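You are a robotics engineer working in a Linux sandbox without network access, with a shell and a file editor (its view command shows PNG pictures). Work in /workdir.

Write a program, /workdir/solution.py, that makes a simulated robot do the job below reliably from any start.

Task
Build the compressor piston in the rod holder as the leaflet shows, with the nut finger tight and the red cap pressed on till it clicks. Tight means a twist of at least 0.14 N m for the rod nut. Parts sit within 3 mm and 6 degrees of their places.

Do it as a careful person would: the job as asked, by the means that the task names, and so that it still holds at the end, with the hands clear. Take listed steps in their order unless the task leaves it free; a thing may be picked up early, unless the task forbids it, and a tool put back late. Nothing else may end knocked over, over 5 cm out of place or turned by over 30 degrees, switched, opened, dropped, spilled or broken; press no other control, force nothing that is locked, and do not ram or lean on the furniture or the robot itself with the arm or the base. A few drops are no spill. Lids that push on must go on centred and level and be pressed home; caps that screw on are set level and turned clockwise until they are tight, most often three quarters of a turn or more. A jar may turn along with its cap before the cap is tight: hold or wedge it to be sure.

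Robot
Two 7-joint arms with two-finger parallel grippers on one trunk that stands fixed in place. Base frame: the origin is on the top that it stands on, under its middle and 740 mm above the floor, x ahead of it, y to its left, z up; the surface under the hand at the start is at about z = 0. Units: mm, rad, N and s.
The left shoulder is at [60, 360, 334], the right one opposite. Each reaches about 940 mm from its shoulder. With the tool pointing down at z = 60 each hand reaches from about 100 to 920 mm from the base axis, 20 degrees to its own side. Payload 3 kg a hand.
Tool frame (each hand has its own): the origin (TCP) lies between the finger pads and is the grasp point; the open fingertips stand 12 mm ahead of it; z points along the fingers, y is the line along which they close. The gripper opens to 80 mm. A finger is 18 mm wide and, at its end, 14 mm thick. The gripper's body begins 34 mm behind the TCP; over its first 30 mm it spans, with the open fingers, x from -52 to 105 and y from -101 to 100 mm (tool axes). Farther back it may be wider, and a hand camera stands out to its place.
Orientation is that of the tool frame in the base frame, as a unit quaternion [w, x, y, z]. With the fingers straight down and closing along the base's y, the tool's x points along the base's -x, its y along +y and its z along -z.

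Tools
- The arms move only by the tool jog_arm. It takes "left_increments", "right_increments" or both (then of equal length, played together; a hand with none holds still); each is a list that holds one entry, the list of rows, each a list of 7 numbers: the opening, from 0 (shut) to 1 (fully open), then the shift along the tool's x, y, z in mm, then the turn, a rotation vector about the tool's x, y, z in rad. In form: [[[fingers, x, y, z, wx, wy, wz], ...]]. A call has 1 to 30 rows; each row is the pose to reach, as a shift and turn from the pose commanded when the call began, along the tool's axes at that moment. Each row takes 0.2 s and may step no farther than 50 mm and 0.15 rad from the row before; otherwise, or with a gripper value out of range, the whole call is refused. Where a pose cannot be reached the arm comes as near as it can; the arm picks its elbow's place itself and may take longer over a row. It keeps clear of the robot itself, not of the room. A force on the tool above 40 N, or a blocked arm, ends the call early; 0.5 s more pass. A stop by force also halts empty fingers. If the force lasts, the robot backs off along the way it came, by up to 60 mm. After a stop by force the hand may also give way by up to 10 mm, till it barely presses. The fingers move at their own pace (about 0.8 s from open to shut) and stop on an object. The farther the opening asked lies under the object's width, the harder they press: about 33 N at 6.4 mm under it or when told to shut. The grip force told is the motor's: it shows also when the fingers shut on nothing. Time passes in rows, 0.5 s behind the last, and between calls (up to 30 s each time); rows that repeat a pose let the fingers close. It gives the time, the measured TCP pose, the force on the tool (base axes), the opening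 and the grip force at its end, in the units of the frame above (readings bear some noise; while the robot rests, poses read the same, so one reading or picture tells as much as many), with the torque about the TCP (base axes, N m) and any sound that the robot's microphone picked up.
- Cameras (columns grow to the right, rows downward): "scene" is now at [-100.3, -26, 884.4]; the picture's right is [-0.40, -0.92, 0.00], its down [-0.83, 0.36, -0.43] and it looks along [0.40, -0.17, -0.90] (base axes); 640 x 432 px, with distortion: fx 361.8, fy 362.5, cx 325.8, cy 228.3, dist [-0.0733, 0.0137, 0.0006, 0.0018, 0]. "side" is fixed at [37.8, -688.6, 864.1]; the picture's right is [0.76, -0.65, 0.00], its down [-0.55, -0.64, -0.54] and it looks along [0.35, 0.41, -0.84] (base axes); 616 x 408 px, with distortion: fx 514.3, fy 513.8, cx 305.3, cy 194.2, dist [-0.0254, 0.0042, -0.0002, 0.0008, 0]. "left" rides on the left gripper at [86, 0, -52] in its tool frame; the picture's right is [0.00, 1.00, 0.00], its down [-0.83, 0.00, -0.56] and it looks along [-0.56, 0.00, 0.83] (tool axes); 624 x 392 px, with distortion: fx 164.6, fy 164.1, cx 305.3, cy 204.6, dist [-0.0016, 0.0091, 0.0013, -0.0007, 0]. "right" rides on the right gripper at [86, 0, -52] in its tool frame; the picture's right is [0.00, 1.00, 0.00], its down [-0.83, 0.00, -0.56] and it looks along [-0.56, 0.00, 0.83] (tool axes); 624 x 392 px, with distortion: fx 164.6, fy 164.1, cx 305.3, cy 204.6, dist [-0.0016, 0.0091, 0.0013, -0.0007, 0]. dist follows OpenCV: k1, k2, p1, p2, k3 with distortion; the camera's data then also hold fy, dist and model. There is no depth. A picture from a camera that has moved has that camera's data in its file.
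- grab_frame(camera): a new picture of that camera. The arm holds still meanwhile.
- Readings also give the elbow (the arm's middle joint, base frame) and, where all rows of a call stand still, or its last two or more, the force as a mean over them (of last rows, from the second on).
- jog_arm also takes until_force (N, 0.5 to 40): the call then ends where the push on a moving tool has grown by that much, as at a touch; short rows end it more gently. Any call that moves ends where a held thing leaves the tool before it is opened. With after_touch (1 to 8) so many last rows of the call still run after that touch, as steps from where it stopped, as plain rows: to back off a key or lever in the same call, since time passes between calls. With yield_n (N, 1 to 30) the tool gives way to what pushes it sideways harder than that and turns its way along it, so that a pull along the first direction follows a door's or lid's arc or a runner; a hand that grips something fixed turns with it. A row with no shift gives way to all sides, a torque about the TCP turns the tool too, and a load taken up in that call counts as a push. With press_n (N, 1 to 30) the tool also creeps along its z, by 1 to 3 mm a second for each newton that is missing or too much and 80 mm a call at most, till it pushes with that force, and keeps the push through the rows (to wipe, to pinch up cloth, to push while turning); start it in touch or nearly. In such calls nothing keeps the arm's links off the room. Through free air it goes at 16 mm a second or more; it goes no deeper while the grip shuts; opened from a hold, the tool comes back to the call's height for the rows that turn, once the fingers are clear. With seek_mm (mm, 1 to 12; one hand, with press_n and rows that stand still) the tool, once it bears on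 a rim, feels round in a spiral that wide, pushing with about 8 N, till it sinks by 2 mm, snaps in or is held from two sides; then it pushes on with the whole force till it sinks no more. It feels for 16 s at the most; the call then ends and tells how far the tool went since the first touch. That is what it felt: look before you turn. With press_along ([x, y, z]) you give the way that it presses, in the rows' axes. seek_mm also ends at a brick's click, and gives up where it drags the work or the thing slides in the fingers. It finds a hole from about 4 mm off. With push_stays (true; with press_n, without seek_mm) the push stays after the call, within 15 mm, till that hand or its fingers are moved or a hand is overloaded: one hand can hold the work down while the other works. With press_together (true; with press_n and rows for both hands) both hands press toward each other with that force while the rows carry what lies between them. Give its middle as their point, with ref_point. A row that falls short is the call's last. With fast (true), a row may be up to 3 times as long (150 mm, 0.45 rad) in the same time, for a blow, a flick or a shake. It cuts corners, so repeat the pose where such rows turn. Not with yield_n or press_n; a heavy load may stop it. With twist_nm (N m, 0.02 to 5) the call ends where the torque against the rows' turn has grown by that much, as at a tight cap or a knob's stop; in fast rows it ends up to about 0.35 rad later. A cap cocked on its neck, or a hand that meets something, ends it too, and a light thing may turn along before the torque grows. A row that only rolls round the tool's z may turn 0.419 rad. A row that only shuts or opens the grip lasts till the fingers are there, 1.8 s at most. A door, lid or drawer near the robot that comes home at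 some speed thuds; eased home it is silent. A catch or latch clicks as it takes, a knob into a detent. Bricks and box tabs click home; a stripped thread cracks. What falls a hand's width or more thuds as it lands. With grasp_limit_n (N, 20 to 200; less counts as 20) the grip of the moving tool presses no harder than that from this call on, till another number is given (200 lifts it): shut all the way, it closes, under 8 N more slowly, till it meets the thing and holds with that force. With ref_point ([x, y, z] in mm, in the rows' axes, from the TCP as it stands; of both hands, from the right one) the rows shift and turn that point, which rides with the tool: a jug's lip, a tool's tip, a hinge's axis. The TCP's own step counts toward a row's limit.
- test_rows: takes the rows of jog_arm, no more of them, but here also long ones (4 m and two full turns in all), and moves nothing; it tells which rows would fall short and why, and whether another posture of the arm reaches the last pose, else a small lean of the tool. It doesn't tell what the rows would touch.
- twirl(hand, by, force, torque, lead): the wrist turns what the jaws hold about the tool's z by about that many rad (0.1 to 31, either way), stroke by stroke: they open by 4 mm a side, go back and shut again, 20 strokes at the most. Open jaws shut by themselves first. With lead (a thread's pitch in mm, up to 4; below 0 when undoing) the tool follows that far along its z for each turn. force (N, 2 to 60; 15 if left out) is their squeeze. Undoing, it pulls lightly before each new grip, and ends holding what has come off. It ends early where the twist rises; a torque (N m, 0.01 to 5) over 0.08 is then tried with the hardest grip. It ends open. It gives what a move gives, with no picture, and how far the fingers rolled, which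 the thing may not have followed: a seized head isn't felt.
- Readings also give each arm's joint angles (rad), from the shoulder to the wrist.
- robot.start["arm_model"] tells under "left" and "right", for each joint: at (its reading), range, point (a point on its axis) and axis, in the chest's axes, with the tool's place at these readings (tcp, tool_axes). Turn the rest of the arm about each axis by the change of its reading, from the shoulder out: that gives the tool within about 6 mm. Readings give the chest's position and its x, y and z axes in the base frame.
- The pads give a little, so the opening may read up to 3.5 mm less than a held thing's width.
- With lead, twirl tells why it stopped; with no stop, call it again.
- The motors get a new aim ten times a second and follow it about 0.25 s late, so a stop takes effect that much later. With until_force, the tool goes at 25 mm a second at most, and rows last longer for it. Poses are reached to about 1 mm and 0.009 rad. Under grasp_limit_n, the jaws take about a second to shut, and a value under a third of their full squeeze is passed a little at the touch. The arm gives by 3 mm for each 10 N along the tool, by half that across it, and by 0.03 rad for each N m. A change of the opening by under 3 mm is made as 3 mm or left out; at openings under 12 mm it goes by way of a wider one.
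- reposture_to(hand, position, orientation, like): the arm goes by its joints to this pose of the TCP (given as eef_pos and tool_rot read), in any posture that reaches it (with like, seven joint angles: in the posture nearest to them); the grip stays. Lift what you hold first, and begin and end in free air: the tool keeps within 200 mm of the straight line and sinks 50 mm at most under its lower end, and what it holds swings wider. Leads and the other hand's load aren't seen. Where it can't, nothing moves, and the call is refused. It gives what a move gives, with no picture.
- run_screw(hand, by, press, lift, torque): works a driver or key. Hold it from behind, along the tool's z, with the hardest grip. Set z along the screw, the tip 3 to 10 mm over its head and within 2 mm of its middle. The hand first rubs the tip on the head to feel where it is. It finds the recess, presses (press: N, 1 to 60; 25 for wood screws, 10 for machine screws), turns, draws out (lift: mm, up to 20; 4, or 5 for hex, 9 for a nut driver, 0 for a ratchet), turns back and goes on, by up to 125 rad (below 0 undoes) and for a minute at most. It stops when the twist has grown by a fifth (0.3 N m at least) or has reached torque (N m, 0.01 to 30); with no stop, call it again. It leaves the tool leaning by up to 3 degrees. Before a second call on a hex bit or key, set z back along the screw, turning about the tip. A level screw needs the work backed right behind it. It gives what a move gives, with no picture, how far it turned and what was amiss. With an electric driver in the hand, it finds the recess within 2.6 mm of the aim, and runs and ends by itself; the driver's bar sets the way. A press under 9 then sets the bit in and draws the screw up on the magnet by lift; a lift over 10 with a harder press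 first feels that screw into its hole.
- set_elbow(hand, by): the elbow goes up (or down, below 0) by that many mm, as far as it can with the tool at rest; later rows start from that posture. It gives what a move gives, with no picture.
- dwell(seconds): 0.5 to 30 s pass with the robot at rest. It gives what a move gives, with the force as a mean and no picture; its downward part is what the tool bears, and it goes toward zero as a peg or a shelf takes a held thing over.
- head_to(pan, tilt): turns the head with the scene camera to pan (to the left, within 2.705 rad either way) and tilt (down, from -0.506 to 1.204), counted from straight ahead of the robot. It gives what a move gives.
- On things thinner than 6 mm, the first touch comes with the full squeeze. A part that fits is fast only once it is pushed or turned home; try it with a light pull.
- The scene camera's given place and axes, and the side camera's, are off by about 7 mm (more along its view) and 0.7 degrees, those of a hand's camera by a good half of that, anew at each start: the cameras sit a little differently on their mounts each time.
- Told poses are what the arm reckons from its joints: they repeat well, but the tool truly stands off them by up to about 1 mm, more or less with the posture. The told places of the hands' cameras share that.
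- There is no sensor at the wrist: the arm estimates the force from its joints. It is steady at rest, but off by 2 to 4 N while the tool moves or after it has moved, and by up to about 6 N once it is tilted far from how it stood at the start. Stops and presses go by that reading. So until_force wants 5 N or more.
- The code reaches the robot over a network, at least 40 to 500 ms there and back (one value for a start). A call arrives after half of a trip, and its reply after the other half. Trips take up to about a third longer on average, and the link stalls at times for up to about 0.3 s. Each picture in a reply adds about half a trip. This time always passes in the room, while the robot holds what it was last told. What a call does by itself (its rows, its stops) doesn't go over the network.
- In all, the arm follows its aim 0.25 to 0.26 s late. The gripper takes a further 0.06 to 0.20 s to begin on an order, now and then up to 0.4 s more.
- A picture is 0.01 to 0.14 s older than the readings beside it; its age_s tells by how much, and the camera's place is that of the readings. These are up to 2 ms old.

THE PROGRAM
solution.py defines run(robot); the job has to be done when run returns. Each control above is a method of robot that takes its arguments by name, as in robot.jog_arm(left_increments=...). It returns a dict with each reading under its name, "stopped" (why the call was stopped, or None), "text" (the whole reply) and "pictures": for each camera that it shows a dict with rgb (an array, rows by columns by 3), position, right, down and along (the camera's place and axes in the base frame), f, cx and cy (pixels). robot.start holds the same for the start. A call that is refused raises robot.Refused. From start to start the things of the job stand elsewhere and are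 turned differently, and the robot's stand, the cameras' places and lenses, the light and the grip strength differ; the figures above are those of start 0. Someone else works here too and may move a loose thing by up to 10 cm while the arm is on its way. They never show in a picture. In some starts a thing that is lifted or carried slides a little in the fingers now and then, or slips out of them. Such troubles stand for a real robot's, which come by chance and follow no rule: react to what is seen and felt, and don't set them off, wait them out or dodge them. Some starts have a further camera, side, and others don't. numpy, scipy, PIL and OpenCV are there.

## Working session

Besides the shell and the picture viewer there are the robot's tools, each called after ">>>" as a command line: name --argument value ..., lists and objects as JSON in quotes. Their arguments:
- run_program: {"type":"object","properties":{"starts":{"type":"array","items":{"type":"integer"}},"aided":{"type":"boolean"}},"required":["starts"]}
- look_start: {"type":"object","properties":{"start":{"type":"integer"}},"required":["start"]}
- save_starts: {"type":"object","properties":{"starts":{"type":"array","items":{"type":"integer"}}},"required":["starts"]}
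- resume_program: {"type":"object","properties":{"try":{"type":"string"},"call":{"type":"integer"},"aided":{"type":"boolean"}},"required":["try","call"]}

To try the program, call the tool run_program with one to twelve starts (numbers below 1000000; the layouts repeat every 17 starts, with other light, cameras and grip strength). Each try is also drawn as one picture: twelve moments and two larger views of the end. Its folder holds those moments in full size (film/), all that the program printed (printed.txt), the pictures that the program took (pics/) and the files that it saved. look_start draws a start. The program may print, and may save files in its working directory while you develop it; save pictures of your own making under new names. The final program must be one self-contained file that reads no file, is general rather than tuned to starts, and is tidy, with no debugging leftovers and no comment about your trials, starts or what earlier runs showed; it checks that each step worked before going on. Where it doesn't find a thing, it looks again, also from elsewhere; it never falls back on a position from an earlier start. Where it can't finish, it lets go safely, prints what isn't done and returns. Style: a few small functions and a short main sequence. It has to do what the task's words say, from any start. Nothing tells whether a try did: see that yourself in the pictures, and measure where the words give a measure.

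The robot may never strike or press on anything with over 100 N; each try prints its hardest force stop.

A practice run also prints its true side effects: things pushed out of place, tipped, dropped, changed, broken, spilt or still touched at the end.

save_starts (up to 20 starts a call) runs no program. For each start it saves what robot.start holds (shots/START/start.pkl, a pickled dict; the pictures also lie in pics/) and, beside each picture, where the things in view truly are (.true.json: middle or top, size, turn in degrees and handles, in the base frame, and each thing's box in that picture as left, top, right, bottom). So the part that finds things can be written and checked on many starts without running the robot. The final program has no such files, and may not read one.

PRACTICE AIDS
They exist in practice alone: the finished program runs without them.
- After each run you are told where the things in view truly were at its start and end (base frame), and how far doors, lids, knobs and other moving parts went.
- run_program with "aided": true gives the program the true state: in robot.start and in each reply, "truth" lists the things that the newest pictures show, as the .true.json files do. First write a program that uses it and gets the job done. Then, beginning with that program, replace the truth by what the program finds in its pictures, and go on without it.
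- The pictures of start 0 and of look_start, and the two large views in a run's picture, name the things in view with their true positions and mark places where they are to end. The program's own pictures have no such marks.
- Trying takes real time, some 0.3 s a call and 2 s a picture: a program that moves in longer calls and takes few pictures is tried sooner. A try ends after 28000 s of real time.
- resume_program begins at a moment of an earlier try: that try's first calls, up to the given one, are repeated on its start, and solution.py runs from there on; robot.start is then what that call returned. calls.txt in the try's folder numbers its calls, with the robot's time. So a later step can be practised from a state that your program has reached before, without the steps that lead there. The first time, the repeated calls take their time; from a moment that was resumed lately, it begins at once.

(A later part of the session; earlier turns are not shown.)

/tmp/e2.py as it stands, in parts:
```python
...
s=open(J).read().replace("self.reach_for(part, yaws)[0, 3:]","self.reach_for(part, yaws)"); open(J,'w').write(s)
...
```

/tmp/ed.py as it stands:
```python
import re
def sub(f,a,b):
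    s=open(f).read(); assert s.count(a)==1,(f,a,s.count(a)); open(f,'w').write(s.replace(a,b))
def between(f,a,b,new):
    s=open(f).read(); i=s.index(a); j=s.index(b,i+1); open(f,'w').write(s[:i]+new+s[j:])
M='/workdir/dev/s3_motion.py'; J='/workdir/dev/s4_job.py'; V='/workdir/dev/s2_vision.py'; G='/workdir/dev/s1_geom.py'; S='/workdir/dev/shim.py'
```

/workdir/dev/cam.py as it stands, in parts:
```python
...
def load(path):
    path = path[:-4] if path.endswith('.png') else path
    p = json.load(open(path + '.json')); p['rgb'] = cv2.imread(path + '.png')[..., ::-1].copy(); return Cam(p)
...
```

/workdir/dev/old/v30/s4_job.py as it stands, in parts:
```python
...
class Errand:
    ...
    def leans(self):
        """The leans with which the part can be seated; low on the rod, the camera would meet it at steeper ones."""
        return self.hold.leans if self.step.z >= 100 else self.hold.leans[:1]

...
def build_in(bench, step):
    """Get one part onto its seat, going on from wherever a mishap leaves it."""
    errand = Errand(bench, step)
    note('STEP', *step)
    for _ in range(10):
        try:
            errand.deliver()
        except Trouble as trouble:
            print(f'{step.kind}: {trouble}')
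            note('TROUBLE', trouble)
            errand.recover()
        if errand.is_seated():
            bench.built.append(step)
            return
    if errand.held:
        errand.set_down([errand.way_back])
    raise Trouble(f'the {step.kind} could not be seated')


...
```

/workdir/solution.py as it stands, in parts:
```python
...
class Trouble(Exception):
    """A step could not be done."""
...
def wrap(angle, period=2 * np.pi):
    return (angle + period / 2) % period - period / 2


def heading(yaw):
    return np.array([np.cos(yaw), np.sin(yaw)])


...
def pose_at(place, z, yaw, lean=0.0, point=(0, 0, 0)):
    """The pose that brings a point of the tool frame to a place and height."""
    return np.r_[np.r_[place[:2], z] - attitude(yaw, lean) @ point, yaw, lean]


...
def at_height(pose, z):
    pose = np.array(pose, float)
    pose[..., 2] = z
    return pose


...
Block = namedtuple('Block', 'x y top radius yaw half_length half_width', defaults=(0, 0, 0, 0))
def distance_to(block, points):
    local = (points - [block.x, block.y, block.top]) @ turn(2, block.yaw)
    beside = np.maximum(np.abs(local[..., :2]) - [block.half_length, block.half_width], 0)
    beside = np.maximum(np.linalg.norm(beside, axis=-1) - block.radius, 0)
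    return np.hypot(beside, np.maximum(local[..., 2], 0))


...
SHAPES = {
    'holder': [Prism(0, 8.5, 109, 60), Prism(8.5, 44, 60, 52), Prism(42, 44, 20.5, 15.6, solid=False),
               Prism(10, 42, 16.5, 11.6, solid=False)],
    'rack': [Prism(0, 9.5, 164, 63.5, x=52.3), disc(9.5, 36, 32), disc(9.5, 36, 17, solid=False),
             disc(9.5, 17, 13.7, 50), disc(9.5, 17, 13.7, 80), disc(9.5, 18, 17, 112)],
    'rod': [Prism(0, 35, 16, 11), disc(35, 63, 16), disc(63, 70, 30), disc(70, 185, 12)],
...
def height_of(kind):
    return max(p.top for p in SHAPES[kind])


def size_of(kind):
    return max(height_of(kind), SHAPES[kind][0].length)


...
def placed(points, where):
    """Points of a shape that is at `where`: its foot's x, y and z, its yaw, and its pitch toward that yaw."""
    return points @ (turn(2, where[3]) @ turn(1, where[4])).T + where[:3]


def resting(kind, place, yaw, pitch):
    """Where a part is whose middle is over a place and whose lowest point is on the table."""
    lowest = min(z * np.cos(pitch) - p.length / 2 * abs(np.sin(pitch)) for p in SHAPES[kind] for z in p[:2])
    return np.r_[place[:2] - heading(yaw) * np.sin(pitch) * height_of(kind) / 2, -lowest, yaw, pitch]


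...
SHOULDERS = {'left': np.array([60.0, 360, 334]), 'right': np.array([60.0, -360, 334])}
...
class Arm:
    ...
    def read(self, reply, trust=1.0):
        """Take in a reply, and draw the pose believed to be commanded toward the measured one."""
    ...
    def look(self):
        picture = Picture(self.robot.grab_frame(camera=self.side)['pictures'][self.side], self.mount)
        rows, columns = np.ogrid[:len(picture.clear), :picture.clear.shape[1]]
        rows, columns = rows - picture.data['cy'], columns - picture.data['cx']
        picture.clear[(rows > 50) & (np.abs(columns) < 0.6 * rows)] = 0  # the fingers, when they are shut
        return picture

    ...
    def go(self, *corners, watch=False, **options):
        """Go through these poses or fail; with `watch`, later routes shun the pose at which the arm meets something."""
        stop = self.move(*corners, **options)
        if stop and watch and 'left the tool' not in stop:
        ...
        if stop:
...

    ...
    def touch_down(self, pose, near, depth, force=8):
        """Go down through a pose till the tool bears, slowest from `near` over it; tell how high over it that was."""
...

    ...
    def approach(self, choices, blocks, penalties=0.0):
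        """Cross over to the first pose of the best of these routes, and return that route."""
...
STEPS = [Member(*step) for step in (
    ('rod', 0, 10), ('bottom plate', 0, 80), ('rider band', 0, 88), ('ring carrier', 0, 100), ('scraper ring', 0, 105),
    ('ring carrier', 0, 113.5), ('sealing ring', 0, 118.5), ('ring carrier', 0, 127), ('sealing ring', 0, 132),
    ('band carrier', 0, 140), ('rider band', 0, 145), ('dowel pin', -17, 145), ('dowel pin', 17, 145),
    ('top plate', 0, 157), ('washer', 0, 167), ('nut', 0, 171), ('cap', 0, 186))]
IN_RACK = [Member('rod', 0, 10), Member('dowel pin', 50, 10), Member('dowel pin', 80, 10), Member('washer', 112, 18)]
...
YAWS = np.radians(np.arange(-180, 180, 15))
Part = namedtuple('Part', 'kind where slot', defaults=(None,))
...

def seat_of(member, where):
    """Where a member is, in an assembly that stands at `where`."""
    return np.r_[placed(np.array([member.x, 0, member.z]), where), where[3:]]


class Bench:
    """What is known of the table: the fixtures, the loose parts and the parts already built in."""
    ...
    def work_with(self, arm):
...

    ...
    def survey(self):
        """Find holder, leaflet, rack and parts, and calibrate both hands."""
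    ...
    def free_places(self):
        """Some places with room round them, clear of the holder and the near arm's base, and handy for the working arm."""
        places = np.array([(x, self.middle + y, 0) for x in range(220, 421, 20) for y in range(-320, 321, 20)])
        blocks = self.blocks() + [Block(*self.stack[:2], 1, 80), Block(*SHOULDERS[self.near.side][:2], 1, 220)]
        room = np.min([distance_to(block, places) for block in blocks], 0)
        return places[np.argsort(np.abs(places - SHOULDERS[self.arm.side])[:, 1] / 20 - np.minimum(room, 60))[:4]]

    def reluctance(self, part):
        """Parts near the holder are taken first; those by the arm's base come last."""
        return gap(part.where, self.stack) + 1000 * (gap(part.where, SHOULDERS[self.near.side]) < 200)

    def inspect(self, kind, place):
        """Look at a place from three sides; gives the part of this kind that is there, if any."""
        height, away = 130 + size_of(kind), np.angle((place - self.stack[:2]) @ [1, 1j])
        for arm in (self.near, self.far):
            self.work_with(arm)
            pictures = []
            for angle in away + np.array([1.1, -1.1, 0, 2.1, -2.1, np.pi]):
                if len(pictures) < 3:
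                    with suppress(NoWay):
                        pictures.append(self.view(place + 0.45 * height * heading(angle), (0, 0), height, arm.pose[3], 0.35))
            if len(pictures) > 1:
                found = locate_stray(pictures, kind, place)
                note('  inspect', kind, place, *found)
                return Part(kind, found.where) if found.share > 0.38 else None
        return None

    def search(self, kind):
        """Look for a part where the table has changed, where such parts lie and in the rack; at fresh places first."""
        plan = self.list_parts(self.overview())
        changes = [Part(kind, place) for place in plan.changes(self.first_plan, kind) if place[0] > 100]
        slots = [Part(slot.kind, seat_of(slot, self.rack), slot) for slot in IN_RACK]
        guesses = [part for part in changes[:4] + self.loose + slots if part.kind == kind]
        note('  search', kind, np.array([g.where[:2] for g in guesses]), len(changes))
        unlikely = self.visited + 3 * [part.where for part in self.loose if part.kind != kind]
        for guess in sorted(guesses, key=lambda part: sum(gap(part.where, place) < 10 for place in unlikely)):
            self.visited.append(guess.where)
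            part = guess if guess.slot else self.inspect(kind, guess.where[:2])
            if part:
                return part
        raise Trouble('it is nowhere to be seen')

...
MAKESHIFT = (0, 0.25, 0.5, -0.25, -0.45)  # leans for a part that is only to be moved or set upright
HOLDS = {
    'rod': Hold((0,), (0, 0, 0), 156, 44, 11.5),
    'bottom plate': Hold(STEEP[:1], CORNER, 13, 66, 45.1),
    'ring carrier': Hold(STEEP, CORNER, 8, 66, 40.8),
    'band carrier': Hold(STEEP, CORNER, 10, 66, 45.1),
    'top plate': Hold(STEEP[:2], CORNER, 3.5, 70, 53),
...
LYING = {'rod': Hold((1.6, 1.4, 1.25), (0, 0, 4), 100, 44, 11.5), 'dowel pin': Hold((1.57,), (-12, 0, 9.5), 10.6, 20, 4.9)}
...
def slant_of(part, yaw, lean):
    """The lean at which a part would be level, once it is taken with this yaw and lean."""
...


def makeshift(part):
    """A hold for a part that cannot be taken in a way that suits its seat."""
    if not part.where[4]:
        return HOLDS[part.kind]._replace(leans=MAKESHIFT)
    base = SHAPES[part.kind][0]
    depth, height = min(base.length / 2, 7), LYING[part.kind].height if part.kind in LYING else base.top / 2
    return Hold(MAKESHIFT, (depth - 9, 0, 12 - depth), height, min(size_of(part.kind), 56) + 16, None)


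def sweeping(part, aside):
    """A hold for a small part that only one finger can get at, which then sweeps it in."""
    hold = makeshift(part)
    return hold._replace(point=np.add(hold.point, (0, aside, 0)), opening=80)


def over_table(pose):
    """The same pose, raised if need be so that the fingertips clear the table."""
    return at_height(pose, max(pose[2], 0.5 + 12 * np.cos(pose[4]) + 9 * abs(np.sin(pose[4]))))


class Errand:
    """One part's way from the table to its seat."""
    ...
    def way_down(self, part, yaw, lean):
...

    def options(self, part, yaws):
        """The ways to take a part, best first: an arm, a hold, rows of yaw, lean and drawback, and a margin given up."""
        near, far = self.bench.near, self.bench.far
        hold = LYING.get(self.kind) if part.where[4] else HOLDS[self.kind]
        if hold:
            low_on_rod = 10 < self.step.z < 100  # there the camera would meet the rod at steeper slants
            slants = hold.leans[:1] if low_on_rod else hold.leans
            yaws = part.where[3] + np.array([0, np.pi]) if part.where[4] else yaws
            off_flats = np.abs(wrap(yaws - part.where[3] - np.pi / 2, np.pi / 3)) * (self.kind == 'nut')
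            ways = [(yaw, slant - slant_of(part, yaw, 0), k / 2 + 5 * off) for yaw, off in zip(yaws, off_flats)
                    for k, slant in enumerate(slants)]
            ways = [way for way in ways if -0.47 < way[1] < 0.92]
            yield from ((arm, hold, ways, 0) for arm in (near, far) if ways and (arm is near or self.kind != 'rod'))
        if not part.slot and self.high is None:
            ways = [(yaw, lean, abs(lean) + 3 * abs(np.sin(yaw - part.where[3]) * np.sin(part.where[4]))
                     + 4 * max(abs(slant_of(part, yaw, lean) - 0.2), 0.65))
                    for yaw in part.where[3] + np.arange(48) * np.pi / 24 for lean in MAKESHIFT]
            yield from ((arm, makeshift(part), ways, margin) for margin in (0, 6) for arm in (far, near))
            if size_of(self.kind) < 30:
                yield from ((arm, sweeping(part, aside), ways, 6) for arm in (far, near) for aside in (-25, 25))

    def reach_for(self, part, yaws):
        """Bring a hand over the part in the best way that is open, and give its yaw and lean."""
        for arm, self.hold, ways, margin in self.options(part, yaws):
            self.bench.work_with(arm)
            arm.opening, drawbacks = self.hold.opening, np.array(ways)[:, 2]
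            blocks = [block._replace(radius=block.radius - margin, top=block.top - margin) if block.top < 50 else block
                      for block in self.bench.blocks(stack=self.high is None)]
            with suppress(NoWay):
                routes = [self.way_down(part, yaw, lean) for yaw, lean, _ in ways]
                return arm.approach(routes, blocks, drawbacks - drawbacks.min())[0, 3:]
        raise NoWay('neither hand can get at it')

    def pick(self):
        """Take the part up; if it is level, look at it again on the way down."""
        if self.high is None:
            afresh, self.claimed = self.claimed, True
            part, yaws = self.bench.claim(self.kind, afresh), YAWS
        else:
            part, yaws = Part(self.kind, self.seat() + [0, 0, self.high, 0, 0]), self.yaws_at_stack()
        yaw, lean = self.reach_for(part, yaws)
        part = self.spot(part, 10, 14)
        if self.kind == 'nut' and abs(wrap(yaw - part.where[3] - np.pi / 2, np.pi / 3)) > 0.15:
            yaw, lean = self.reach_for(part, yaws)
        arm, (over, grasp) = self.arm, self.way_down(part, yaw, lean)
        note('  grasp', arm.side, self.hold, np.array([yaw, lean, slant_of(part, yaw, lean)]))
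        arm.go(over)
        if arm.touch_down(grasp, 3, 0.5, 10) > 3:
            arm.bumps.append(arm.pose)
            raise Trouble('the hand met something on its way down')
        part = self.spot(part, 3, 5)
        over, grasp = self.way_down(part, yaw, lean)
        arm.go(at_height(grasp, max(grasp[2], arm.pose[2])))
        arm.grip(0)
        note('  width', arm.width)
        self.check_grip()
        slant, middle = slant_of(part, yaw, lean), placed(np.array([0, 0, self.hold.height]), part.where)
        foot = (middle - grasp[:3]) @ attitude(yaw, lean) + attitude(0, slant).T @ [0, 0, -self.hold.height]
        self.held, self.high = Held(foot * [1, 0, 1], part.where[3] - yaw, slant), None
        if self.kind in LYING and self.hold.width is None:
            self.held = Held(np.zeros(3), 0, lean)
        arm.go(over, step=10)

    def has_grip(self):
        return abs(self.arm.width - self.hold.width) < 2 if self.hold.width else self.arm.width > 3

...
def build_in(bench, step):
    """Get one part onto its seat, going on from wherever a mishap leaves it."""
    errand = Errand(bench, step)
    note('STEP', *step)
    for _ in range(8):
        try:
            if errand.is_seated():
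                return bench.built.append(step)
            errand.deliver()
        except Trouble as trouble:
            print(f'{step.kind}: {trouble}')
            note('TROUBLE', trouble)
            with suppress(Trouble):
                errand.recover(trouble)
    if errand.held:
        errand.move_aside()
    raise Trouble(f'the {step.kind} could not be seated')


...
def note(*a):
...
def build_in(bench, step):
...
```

View /workdir/runs/036_start114/film.png

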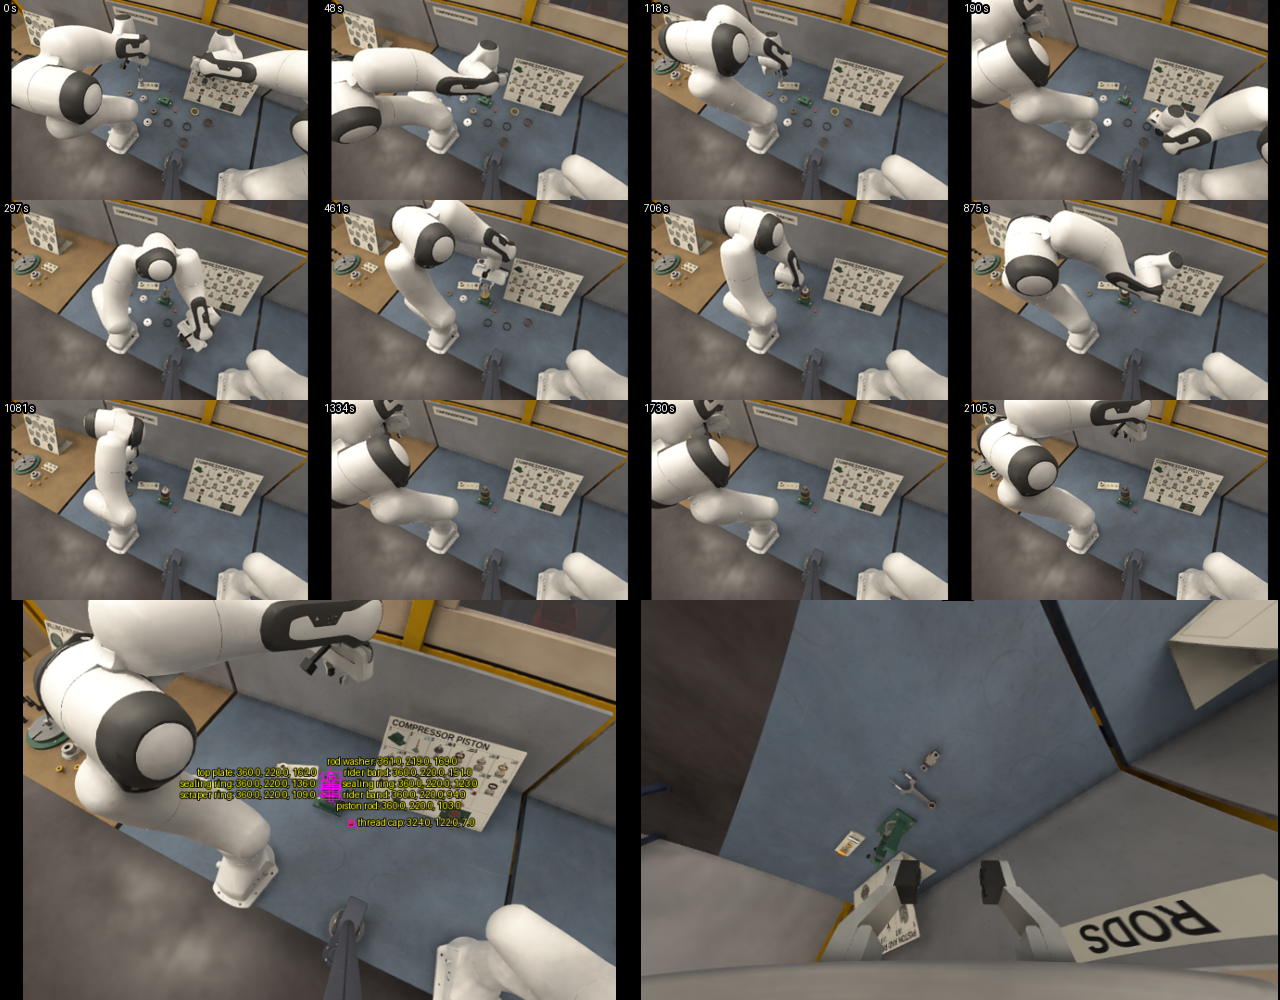

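>>> run_program --starts '[111,112,113,114]' --aided true

```text
start 111: the program ran to its end; ended at 2684 s after 1321 calls; force stops 1, the hardest at 40 N; side effects: none; picture: runs/037_start111/film.png
truly, at the start (base frame, mm): piston rod middle [520.0, 476.0, 103.0], turned -105.0 degrees; bottom plate middle [278.0, 261.0, 10.0], turned -96.0 degrees; rider band middle [257.0, -71.0, 6.0], turned -63.0 degrees; ring carrier middle [177.0, 213.0, 7.0], turned -91.0 degrees; scraper ring middle [361.0, 0.0, 4.0], turned -109.0 degrees; ring carrier middle [210.0, 396.0, 7.0], turned -83.0 degrees; sealing ring middle [206.0, 131.0, 4.0], turned -70.0 degrees; ring carrier middle [150.0, 504.0, 7.0], turned -64.0 degrees; sealing ring middle [210.0, 39.0, 4.0], turned -117.0 degrees; band carrier middle [362.0, 334.0, 9.0], turned -64.0 degrees; rider band middle [404.0, -102.0, 6.0], turned -100.0 degrees; dowel pin middle [507.0, 428.0, 21.0], turned -105.0 degrees; dowel pin middle [499.0, 399.0, 21.0], turned -105.0 degrees; top plate middle [331.0, 431.0, 5.0], turned -73.0 degrees; rod washer middle [491.0, 368.0, 20.0], turned -105.0 degrees; rod nut middle [407.0, 132.0, 6.0], turned -66.0 degrees
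truly, at the end (base frame, mm): piston rod middle [360.0, 220.0, 103.0], turned -90.0 degrees; bottom plate middle [360.0, 220.0, 90.0], turned -71.0 degrees; rider band middle [360.0, 220.0, 94.0], turned -49.0 degrees; ring carrier middle [360.0, 220.0, 107.0], turned -106.0 degrees; scraper ring middle [361.0, 220.0, 109.0], turned -4.0 degrees; ring carrier middle [360.0, 220.0, 120.0], turned -128.0 degrees; sealing ring middle [360.0, 220.0, 123.0], turned -70.0 degrees; sealing ring middle [361.0, 220.0, 136.0], turned -117.0 degrees; band carrier middle [360.0, 220.0, 149.0], turned -91.0 degrees; rider band middle [360.0, 219.0, 151.0], turned 5.0 degrees; top plate middle [360.0, 220.0, 162.0], turned -90.0 degrees; rod washer middle [360.0, 220.0, 169.0], turned -150.0 degrees; rod nut middle [445.0, 161.0, 10.0], turned 71.0 degrees; thread cap middle [284.0, 207.0, 7.0], turned -89.0 degrees; rod cap middle [300.0, -820.0, 12.0], turned -90.0 degrees; setting block middle [507.0, 427.0, 18.0], turned -105.0 degrees
band carrier: TEST DROP at [362. 295. 255.]
dowel pin: TEST DROP at [406. 280. 254.]
dowel pin: TEST DROP at [359. 347. 255.]
dowel pin: it is not between the fingers
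nut: TEST DROP at [396. 153. 255.]
nut: neither hand can get at it
nut: neither hand can get at it
nut: neither hand can get at it
nut: neither hand can get at it
nut: neither hand can get at it
nut: neither hand can get at it
nut: neither hand can get at it
Stopped: the nut could not be seated. Not built in: nut, cap.
robot time 2684.4 calls 1321 cpu 511

start 112: the program ran to its end; ended at 1562 s after 916 calls; force stops 0; side effects: none; picture: runs/037_start112/film.png
truly, at the start (base frame, mm): piston rod middle [504.0, 354.0, 103.0], turned -99.0 degrees; bottom plate middle [356.0, 344.0, 10.0], turned -64.0 degrees; rider band middle [146.0, -23.0, 6.0], turned -124.0 degrees; ring carrier middle [233.0, 335.0, 7.0], turned -71.0 degrees; scraper ring middle [335.0, 39.0, 4.0], turned -80.0 degrees; ring carrier middle [261.0, 429.0, 7.0], turned -85.0 degrees; sealing ring middle [248.0, 219.0, 4.0], turned -78.0 degrees; ring carrier middle [169.0, 505.0, 7.0], turned -67.0 degrees; sealing ring middle [256.0, 46.0, 4.0], turned -97.0 degrees; band carrier middle [431.0, 448.0, 9.0], turned -69.0 degrees; rider band middle [258.0, -102.0, 6.0], turned -74.0 degrees; dowel pin middle [496.0, 305.0, 21.0], turned -99.0 degrees; dowel pin middle [491.0, 275.0, 21.0], turned -99.0 degrees; top plate middle [277.0, 530.0, 5.0], turned -68.0 degrees; rod washer middle [486.0, 244.0, 20.0], turned -99.0 degrees; rod nut middle [249.0, 109.0, 6.0], turned -79.0 degrees
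truly, at the end (base frame, mm): piston rod middle [360.0, 220.0, 103.0], turned -90.0 degrees; bottom plate middle [360.0, 220.0, 90.0], turned -94.0 degrees; rider band middle [360.0, 220.0, 94.0], turned -94.0 degrees; ring carrier middle [360.0, 220.0, 134.0], turned -115.0 degrees; scraper ring middle [360.0, 220.0, 109.0], turned -49.0 degrees; ring carrier middle [360.0, 220.0, 107.0], turned -115.0 degrees; sealing ring middle [359.0, 220.0, 123.0], turned 10.0 degrees; ring carrier middle [360.0, 220.0, 120.0], turned -143.0 degrees; sealing ring middle [360.0, 220.0, 136.0], turned -67.0 degrees; band carrier middle [360.0, 220.0, 149.0], turned -93.0 degrees; rider band middle [360.0, 219.0, 151.0], turned -79.0 degrees; top plate middle [277.0, 530.0, 5.0], turned -68.0 degrees; rod washer middle [441.0, -142.0, 20.0], turned -47.0 degrees; rod nut middle [249.0, 109.0, 6.0], turned -79.0 degrees; thread cap middle [425.0, 88.0, 7.0], turned -70.0 degrees; leaflet middle [593.0, -77.0, 133.0], turned -92.0 degrees
ring carrier: the arm stopped: stopped in row 6 (left hand): the held thing left the tool; the commanded pose is now the measured one
ring carrier: it is not between the fingers
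rider band: TEST DROP at [ 260. -102.  178.]
dowel pin: TEST DROP at [493. 301. 255.]
dowel pin: the hand met something on its way down
dowel pin: it is not between the fingers
dowel pin: it is not between the fingers
dowel pin: it is not where it was
dowel pin: the hand met something on its way down
dowel pin: it is not where it was
Stopped: the dowel pin could not be seated. Not built in: dowel pin, top plate, washer, nut, cap.
robot time 1562.0 calls 916 cpu 157

start 113: the program ran to its end; ended at 1915 s after 897 calls; force stops 0; side effects: none; picture: runs/037_start113/film.png
truly, at the start (base frame, mm): piston rod middle [518.0, 338.0, 103.0], turned -70.0 degrees; bottom plate middle [270.0, 205.0, 10.0], turned -103.0 degrees; rider band middle [220.0, -76.0, 6.0], turned -74.0 degrees; ring carrier middle [190.0, 221.0, 7.0], turned -85.0 degrees; scraper ring middle [378.0, -17.0, 4.0], turned -56.0 degrees; ring carrier middle [261.0, 422.0, 7.0], turned -124.0 degrees; sealing ring middle [182.0, 119.0, 4.0], turned -97.0 degrees; ring carrier middle [369.0, 427.0, 7.0], turned -56.0 degrees; sealing ring middle [241.0, 19.0, 4.0], turned -111.0 degrees; band carrier middle [400.0, 343.0, 9.0], turned -93.0 degrees; rider band middle [355.0, -126.0, 6.0], turned -95.0 degrees; dowel pin middle [535.0, 291.0, 21.0], turned -70.0 degrees; dowel pin middle [545.0, 263.0, 21.0], turned -70.0 degrees; top plate middle [277.0, 520.0, 5.0], turned -56.0 degrees; rod washer middle [555.0, 233.0, 20.0], turned -70.0 degrees; rod nut middle [301.0, 116.0, 6.0], turned -76.0 degrees
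truly, at the end (base frame, mm): piston rod middle [360.0, 220.0, 103.0], turned -90.0 degrees; bottom plate middle [360.0, 220.0, 90.0], turned 1.0 degrees; rider band middle [360.0, 220.0, 94.0], turned -103.0 degrees; ring carrier middle [360.0, 220.0, 133.0], turned -40.0 degrees; scraper ring middle [360.0, 220.0, 109.0], turned 33.0 degrees; ring carrier middle [360.0, 220.0, 120.0], turned -155.0 degrees; sealing ring middle [360.0, 220.0, 122.0], turned -82.0 degrees; ring carrier middle [360.0, 220.0, 107.0], turned -102.0 degrees; sealing ring middle [360.0, 220.0, 136.0], turned -67.0 degrees; band carrier middle [360.0, 220.0, 149.0], turned -93.0 degrees; rider band middle [360.0, 220.0, 151.0], turned -8.0 degrees; dowel pin middle [360.0, 237.0, 156.0], turned -14.0 degrees; dowel pin middle [359.0, 204.0, 155.0], turned 102.0 degrees; top plate middle [360.0, 220.0, 162.0], turned -91.0 degrees; rod washer middle [359.0, 220.0, 169.0], turned -162.0 degrees; rod nut middle [360.0, 220.0, 177.0], turned 38.0 degrees
rider band: TEST DROP at [221. -76. 255.]
dowel pin: TEST DROP at [431. 250. 255.]
dowel pin: TEST DROP at [546. 268. 184.]
dowel pin: it is not between the fingers
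washer: it is not where it was
nut: TEST DROP at [324. 155. 255.]
cap: TEST DROP at [356. 145. 255.]
The piston is built.
robot time 1915.0 calls 897 cpu 104

start 114: the program ran to its end; ended at 1393 s after 703 calls; force stops 0; side effects: none; picture: runs/037_start114/film.png
truly, at the start (base frame, mm): piston rod middle [416.0, 442.0, 103.0], turned -69.0 degrees; bottom plate middle [258.0, 259.0, 10.0], turned -64.0 degrees; rider band middle [150.0, -8.0, 6.0], turned -97.0 degrees; ring carrier middle [170.0, 260.0, 7.0], turned -77.0 degrees; scraper ring middle [381.0, -2.0, 4.0], turned -130.0 degrees; ring carrier middle [185.0, 430.0, 7.0], turned -104.0 degrees; sealing ring middle [225.0, 135.0, 4.0], turned -92.0 degrees; ring carrier middle [217.0, 531.0, 7.0], turned -83.0 degrees; sealing ring middle [255.0, 9.0, 4.0], turned -87.0 degrees; band carrier middle [318.0, 375.0, 9.0], turned -79.0 degrees; rider band middle [341.0, -111.0, 6.0], turned -106.0 degrees; dowel pin middle [434.0, 395.0, 21.0], turned -69.0 degrees; dowel pin middle [445.0, 367.0, 21.0], turned -69.0 degrees; top plate middle [314.0, 493.0, 5.0], turned -63.0 degrees; rod washer middle [457.0, 337.0, 20.0], turned -69.0 degrees; rod nut middle [469.0, 231.0, 6.0], turned -64.0 degrees
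truly, at the end (base frame, mm): piston rod middle [360.0, 220.0, 103.0], turned -90.0 degrees; bottom plate middle [360.0, 220.0, 90.0], turned -76.0 degrees; rider band middle [360.0, 220.0, 94.0], turned -68.0 degrees; ring carrier middle [360.0, 220.0, 120.0], turned -3.0 degrees; scraper ring middle [360.0, 220.0, 109.0], turned -40.0 degrees; ring carrier middle [360.0, 220.0, 133.0], turned -132.0 degrees; sealing ring middle [359.0, 220.0, 122.0], turned -64.0 degrees; ring carrier middle [360.0, 220.0, 107.0], turned -143.0 degrees; sealing ring middle [360.0, 220.0, 136.0], turned -15.0 degrees; band carrier middle [360.0, 220.0, 149.0], turned -90.0 degrees; rider band middle [359.0, 220.0, 151.0], turned -32.0 degrees; dowel pin middle [360.0, 204.0, 155.0], turned 143.0 degrees; dowel pin middle [360.0, 237.0, 156.0], turned -126.0 degrees; top plate middle [360.0, 220.0, 162.0], turned -91.0 degrees; rod washer middle [359.0, 220.0, 169.0], turned -69.0 degrees; rod nut middle [360.0, 220.0, 177.0], turned -124.0 degrees
bottom plate: the arm stopped: stopped in row 6 (right hand): the held thing left the tool; the commanded pose is now the measured one
sealing ring: it is not where it was
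sealing ring: TEST DROP at [327. 154. 256.]
The piston is built.
robot time 1392.9 calls 703 cpu 95
```

```bash
cd /workdir; dev/lg 037_start111 "STEP nut" | sed 's/Hold(leans=\(.*\), point/Hold(point/' | head -16; grep STOP runs/037_start111/log.txt | cut -c1-260; echo; dev/lg 037_start112 "STEP dowel" | sed 's/Hold(leans=\(.*\), point/Hold(point/' | head -80
```

```text
STEP nut 0 171
  spot nut [407.42, 131.39, 0.0, -0.04, 0.0] 0.6 1.54
  grasp right Hold(point=(-6, 0, 11), height=4.5, opening=36, width=19.7) [-0.44, 0.0, 0.0]
  spot nut [407.6, 131.1, 0.0, -0.1, 0.0] 0.6 0.34
  width 18.4
TROUBLE TEST DROP at [396. 153. 255.]
  search nut [[442.0, 162.0], [530.0, 484.0], [496.0, 370.0]] 3
  inspect nut [442.0, 162.0] [438.11, 162.86, 9.5, 6.02, 1.57] 0.5 31.05
TROUBLE neither hand can get at it
  search nut [[442.0, 162.0], [532.0, 478.0], [494.0, 368.0]] 3
  inspect nut [494.0, 368.0] [482.95, 370.68, 9.01, 5.94, 1.25] 0.05 -40.59
  inspect nut [442.0, 162.0] [438.39, 163.15, 9.5, 5.98, 1.57] 0.49 30.24
TROUBLE neither hand can get at it
  search nut [[440.0, 160.0], [494.0, 368.0]] 2
  inspect nut [494.0, 368.0] [484.27, 370.8, 13.04, 5.98, 1.27] 0.06 -31.58
  inspect nut [440.0, 160.0] [438.21, 163.12, 9.5, 5.98, 1.57] 0.47 21.76
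677 jog_arm l build_in/build_in/deliver/_dropping_pick/pick/grip t 1204.2 p [508.0, 426.2, 22.3] w 25.5 F [0.1, -0.9, -0.8] q [0.06, 0.43, -0.15, 2.5, 0.3, 0.22, -1.55]   STOP stopped in row 1 (left hand): the force on the tool passed its limit at 40 N (the re

STEP dowel pin -17 145
  spot dowel pin [492.03, 275.3, 10.0, -1.73, 0.0] 0.47 0.57
  grasp left Hold(point=(-3.5, 0, 9), height=16.5, opening=20, width=4.9) [-2.09, -0.25, -0.25]
  spot dowel pin [491.83, 275.49, 10.0, -1.73, 0.0] 0.37 0.27
  width 4.9
  goal [-0.02, -0.04, 0.0, -0.01, 0.0] 0.6
  lower [0.0, 0.0, 0.0, 0.0, 0.0] [0.44, -0.61, 1.45] F
  pat 0.8 F
STEP dowel pin 17 145
  spot dowel pin [495.94, 304.21, 10.0, -1.73, 0.0] 0.49 0.56
  grasp left Hold(point=(-3.5, 0, 9), height=16.5, opening=20, width=4.9) [0.79, 0.0, 0.0]
  spot dowel pin [496.02, 303.79, 10.0, -1.73, 0.0] 0.43 0.43
  width 5.1
TROUBLE TEST DROP at [493. 301. 255.]
  search dowel pin [[494.0, 292.0], [530.0, 352.0], [554.0, 514.0], [554.0, 268.0], [496.02, 303.79], [491.35, 274.16]] 6
  inspect dowel pin [494.0, 292.0] [498.8, 286.3, 11.85, 2.46, 1.51] 0.49 13.19
  grasp right Hold(point=(-6.1, 0, 9.1), height=10.6, opening=36.4, width=None) [2.46, -0.45, 1.18]
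TROUBLE the hand met something on its way down
  search dowel pin [[524.0, 348.0], [494.0, 292.0], [634.0, 372.0], [634.0, 160.0], [496.02, 303.79], [491.35, 274.16]] 8
  spot dowel pin [497.3, 304.93, 10.0, -1.73, 0.0] 0.53 1.72
  grasp left Hold(point=(-3.5, 0, 9), height=16.5, opening=20, width=4.9) [-2.09, -0.25, -0.25]
  spot dowel pin [497.15, 305.25, 10.0, -1.73, 0.0] 0.4 0.35
  width 0.0
TROUBLE it is not between the fingers
  search dowel pin [[494.0, 292.0], [528.0, 350.0], [394.0, 246.0], [360.0, 262.0], [497.15, 305.25], [492.4, 275.63]] 4
  inspect dowel pin [394.0, 246.0] [387.19, 255.89, 46.1, 0.03, 1.57] 0.21 -6.58
  inspect dowel pin [360.0, 262.0] [355.7, 256.73, 0.36, 6.91, 0.39] 0.22 -5.3
  spot dowel pin [492.38, 274.97, 10.0, -1.73, 0.0] 0.47 0.66
  grasp left Hold(point=(-3.5, 0, 9), height=16.5, opening=20, width=4.9) [-2.09, -0.25, -0.25]
  spot dowel pin [492.23, 275.22, 10.0, -1.73, 0.0] 0.37 0.29
  width 0.0
TROUBLE it is not between the fingers
  search dowel pin [[494.0, 292.0], [530.0, 350.0], [554.0, 510.0], [554.0, 476.0], [496.98, 304.85], [492.23, 275.22]] 8
  inspect dowel pin [554.0, 510.0] [559.94, 511.42, 18.11, 5.07, 0.16] 0.08 -14.94
  inspect dowel pin [554.0, 476.0] [541.28, 461.46, 1.45, 0.11, 0.77] 0.08 -15.05
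  inspect dowel pin [494.0, 292.0] [482.11, 299.86, 11.96, 5.63, 1.57] 0.52 15.9
  grasp right Hold(point=(-6.1, 0, 9.1), height=10.6, opening=36.4, width=None) [-0.66, 0.25, 1.82]
  width 18.6
  search dowel pin [[430.0, -128.0], [380.0, -78.0], [634.0, 160.0], [634.0, 372.0], [496.98, 304.85], [492.23, 275.22]] 8
  inspect dowel pin [430.0, -128.0] [427.02, -120.23, 0.02, 3.14, 0.27] 0.2 -7.16
  inspect dowel pin [380.0, -78.0] [374.9, -77.55, 6.84, 3.61, 0.72] 0.33 2.1
  inspect dowel pin [634.0, 160.0] [628.95, 155.18, 1.99, 4.76, 0.99] 0.21 -4.15
  inspect dowel pin [634.0, 372.0] [624.3, 372.0, 2.51, 0.0, 1.26] 0.0 -19.8
  spot dowel pin [499.99, 306.47, 10.0, -1.73, 0.0] 0.05 3.42
TROUBLE it is not where it was
  search dowel pin [[430.0, -130.0], [398.0, -96.0], [366.0, -56.0], [394.0, 244.0], [499.99, 306.47], [495.19, 276.86]] 5
  inspect dowel pin [398.0, -96.0] [413.64, -103.18, 8.21, 3.48, 1.31] 0.44 9.94
  grasp left Hold(point=(-12, 0, 9.5), height=10.6, opening=20, width=4.9) [0.34, 0.26, 1.57]
TROUBLE the hand met something on its way down
  search dowel pin [[432.0, -130.0], [364.0, -58.0], [552.0, 508.0], [552.0, 302.0], [499.99, 306.47], [495.19, 276.86]] 6
  inspect dowel pin [364.0, -58.0] [358.37, -50.33, 1.68, 4.13, 0.86] 0.19 -7.79
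  inspect dowel pin [552.0, 302.0] [547.76, 315.62, 21.21, 4.47, 0.97] 0.14 -11.11
  inspect dowel pin [432.0, -130.0] [431.48, -113.49, 1.09, 3.67, 0.64] 0.29 -0.52
  inspect dowel pin [552.0, 508.0] [523.35, 507.1, 1.87, 0.6, 0.94] 0.02 -19.37
  spot dowel pin [495.11, 276.84, 10.0, -1.74, 0.0] 0.05 0.08
TROUBLE it is not where it was
```

```bash
cd /workdir; cat > /tmp/e3.py <<'EOF'
exec(open('/tmp/ed.py').read())
between(J,"def sweeping(part, aside):","def over_table(pose):","")
sub(J,"min(size_of(part.kind), 56) + 16, None)","base.length + 20, None)")
between(J,"    def options(self, part, yaws):","    def pick(self):",'''    def options(self, part, yaws):
        """The ways to take a part, best first: an arm, a hold, and rows of yaw, lean and drawback."""
        near, far = self.bench.near, self.bench.far
        hold = LYING.get(self.kind) if part.where[4] else HOLDS[self.kind]
        if hold:
            low_on_rod = 10 < self.step.z < 100  # there the camera would meet the rod at steeper slants
            slants = hold.leans[:1] if low_on_rod else hold.leans
            yaws = part.where[3] + np.array([0, np.pi]) if part.where[4] else yaws
            off_flats = np.abs(wrap(yaws - part.where[3] - np.pi / 2, np.pi / 3)) * (self.kind == 'nut')
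            ways = [(yaw, slant - slant_of(part, yaw, 0), k / 2 + 5 * off) for yaw, off in zip(yaws, off_flats)
                    for k, slant in enumerate(slants)]
            ways = [way for way in ways if -0.47 < way[1] < 0.92]
            yield from ((arm, hold, ways) for arm in (near, far) if ways and (arm is near or self.kind != 'rod'))
        if not part.slot and self.high is None:
            skews = np.abs(np.sin(YAWS) * np.sin(part.where[4]))
            ways = [(yaw, lean, abs(lean) + 3 * skew + 4 * max(abs(slant_of(part, yaw, lean) - 0.2), 0.65))
                    for yaw, skew in zip(part.where[3] + YAWS, skews) for lean in MAKESHIFT if skew < 0.55]
            yield from ((arm, makeshift(part), ways) for arm in (far, near))

    def reach_for(self, part, yaws):
        """Bring a hand over the part in the best way that is open, and give its yaw and lean."""
        for arm, self.hold, ways in self.options(part, yaws):
            self.bench.work_with(arm)
            arm.opening, drawbacks = self.hold.opening, np.array(ways)[:, 2]
            with suppress(NoWay):
                routes = [self.way_down(part, yaw, lean) for yaw, lean, _ in ways]
                return arm.approach(routes, self.bench.blocks(stack=self.high is None), drawbacks - drawbacks.min())[0, 3:]
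        if not part.slot and self.high is None:
            self.bench.drag_out(part)
        raise Trouble('neither hand could take it where it lay')

''')
sub(J,"if self.hold.width else self.arm.width > 3","if self.hold.width else 3 < self.arm.width < self.hold.opening - 12")
sub(J,'''        blocks = self.blocks() + [Block(*self.stack[:2], 1, 80), Block(*SHOULDERS[self.near.side][:2], 1, 220)]
        room = np.min([distance_to(block, places) for block in blocks], 0)
        return places[np.argsort(np.abs(places - SHOULDERS[self.arm.side])[:, 1] / 20 - np.minimum(room, 60))[:4]]
''','''        blocks = self.blocks() + [Block(*self.stack[:2], 1, 80), Block(*SHOULDERS[self.near.side][:2], 1, 220)]
        handy = np.abs(places - SHOULDERS[self.arm.side])[:, 1] / 20 - np.minimum(room_at(places, blocks), 60)
        return places[np.argsort(handy)[:4]]

    def drag_out(self, part):
        """Put one fingertip on a part that cannot be gripped where it lies, and draw it out into the open."""
        middle, blocks = placed(np.array([0, 0, height_of(part.kind) / 2]), part.where), self.blocks()
        top, rim = 2 * middle[2] - lowest_of(part), 22 * (SHAPES[part.kind][0].length > 50)
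        ways = np.c_[heading(YAWS).T, 0 * YAWS]
        room = sum(np.sqrt(room_at(middle + far * ways, blocks)) for far in (10, 20, 40, 60, 90))
        routes = [[pose_at(middle + (rim + far) * way, top + up, yaw, lean, (-9 * np.sign(lean), finger, 12))
                   for far, up in ((0, 40), (0, 4), (55, 4))]
                  for way in ways[np.argsort(-room)[:2]] for yaw in YAWS for lean in (0, -0.4, 0.5, 0.8) for finger in (-47, 47)]
        for arm in (self.near, self.far):
            self.work_with(arm)
            arm.opening = 80
            with suppress(NoWay):
                _, touch, end = arm.approach(routes, blocks)
                high = arm.touch_down(touch, 2, min(top, 16))
                note('  drag', arm.side, touch, end, high)
                arm.go(at_height(end, arm.pose[2] - 1.5), step=8)
                return
''')
sub(J,'''def seat_of(member, where):''','''def room_at(points, blocks):
    return np.min([distance_to(block, points) for block in blocks], 0)


def lowest_of(part):
    return part.where[2] - resting(part.kind, part.where, *part.where[3:])[2]


def seat_of(member, where):''')
sub(J,"            self.visited.append(guess.where)\n","            self.visited += [guess.where] * (3 if guess.slot else 1)\n")
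sub(J,"for _ in range(8):","for _ in range(10):")
EOF
python /tmp/e3.py
cat > dev/res.py <<'EOF'

# ---- development only: goes on from a moment of a logged run, with a search for the part in hand
import re as _re, glob as _glob
def _run(robot):
    d = _glob.glob('/workdir/runs/%s*' % _RUN)[0]; L = open(d + '/log.txt').read()
    L = L[:_re.search(r'^%d ' % (_CALL + 1), L, _re.M).start()] if _re.search(r'^%d ' % (_CALL + 1), L, _re.M) else L
    L = L[:max(m.end() for m in _re.finditer(r'^(\d+) .*$', L, _re.M) if int(m.group(1)) <= _CALL)]
    mounts = [np.array(eval(x)) / [1, 1, 1, 1e3, 1e3, 1e3] for x in _re.findall(r'^mount (\[.*\])', L, _re.M)]
    holders = [np.array(eval(x)) for x in _re.findall(r'^holder (\[.*\])', L, _re.M)]
    arms = [Arm(robot, 'right'), Arm(robot, 'left')]; arms = arms if holders[0][1] < 0 else arms[::-1]
    bench = Bench(arms, round(holders[0][1] / 2) * 2)
    for a, m, h in zip(arms, mounts, holders): a.mount, a.holder = m, np.r_[h[:3], round(h[3] / (np.pi / 2)) * np.pi / 2 if abs(h[3] + 1.57) < 0.011 else h[3], 0]
    ns = [int(n) for n in _re.findall(r'^(\d+) PIC survey/overview', L, _re.M)][-3:]
    def pic(n):
        class R:
            def grab_frame(s, camera): return {'pictures': {camera: _pickle.load(open(d + '/p%03d.pkl' % n, 'rb'))['pic']}}
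        a = copy(arms[0]); a.robot = R(); return a.look()
    b = copy(bench); b.overview = lambda: [pic(n) for n in ns]; b.work_with = b.view = lambda *a: None
    b.calibrate = lambda *a: setattr(b, 'stack', arms[0].holder); b.survey()
    for k in ('fixed', 'leaflet', 'rack', 'first_plan', 'stack', 'loose'): setattr(bench, k, getattr(b, k))
    done = len(_re.findall(r'^STEP', L, _re.M)) - 1; bench.built = STEPS[:done]
    taken = [s.kind for s in STEPS[:done + 1]]
    bench.loose = [p for p in bench.loose if p.slot and p.kind not in taken]
    if taken.count('dowel pin') == 1: bench.loose.append(Part('dowel pin', seat_of(IN_RACK[_PIN], bench.rack), IN_RACK[_PIN]))
    last = _re.findall(r'^\d+ jog_arm (.) ', L, _re.M)[-1]; bench.arm = next(a for a in arms if a.side[0] == last); bench.surveys = 3
    _init = Errand.__init__
    def init(s, bench, step): _init(s, bench, step); s.claimed = len(bench.built) == done
    Errand.__init__ = init
    try:
        for step in STEPS[done:done + _MORE]: build_in(bench, step)
        print('done')
    except Trouble as t: print('Stopped', t)
EOF
cat > dev/mkres <<'EOF'
#!/bin/bash
# mkres RUN CALL [MORE] [PIN]
cd /workdir; dev/mk res; echo "_RUN, _CALL, _MORE, _PIN = '$1', $2, ${3:-1}, ${4:-1}" >> solution.py
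EOF
chmod +x dev/mkres; for r in 037_start111 037_start112 036_start112 036_start113 036_start114; do grep -B2 "TEST DROP" runs/$r/log.txt | tail -3 | cut -c1-90; done; dev/mkres 037_start112 1
```

```text
804 jog_arm r build_in/build_in/deliver/_dropping_pick t 1448.8 p [395.6, 153.4, 254.9] w 
805 dwell r build_in/build_in/deliver/_dropping_pick t 1450.4 p [395.7, 153.3, 254.9] w 30
TROUBLE TEST DROP at [396. 153. 255.]
529 jog_arm l build_in/build_in/deliver/_dropping_pick t 928.6 p [492.9, 300.7, 255.3] w 1
530 dwell r build_in/build_in/deliver/_dropping_pick t 930.2 p [298.6, -730.7, 429.4] w 80
TROUBLE TEST DROP at [493. 301. 255.]
858 jog_arm l build_in/build_in/deliver/_dropping_pick t 1490.0 p [424.5, 259.5, 255.4] w 
859 dwell r build_in/build_in/deliver/_dropping_pick t 1491.6 p [298.2, -730.2, 429.9] w 7
TROUBLE TEST DROP at [424. 260. 255.]
364 jog_arm l build_in/build_in/deliver/_dropping_pick t 758.8 p [434.1, 240.2, 254.9] w 1
365 dwell r build_in/build_in/deliver/_dropping_pick t 760.7 p [298.2, -729.1, 432.1] w 80
TROUBLE TEST DROP at [434. 240. 255.]
728 jog_arm l build_in/build_in/deliver/_dropping_pick t 1291.0 p [434.5, 228.1, 255.0] w 
729 dwell r build_in/build_in/deliver/_dropping_pick t 1292.6 p [298.7, -730.4, 430.6] w 3
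TROUBLE TEST DROP at [434. 228. 255.]
1321 solution.py
```

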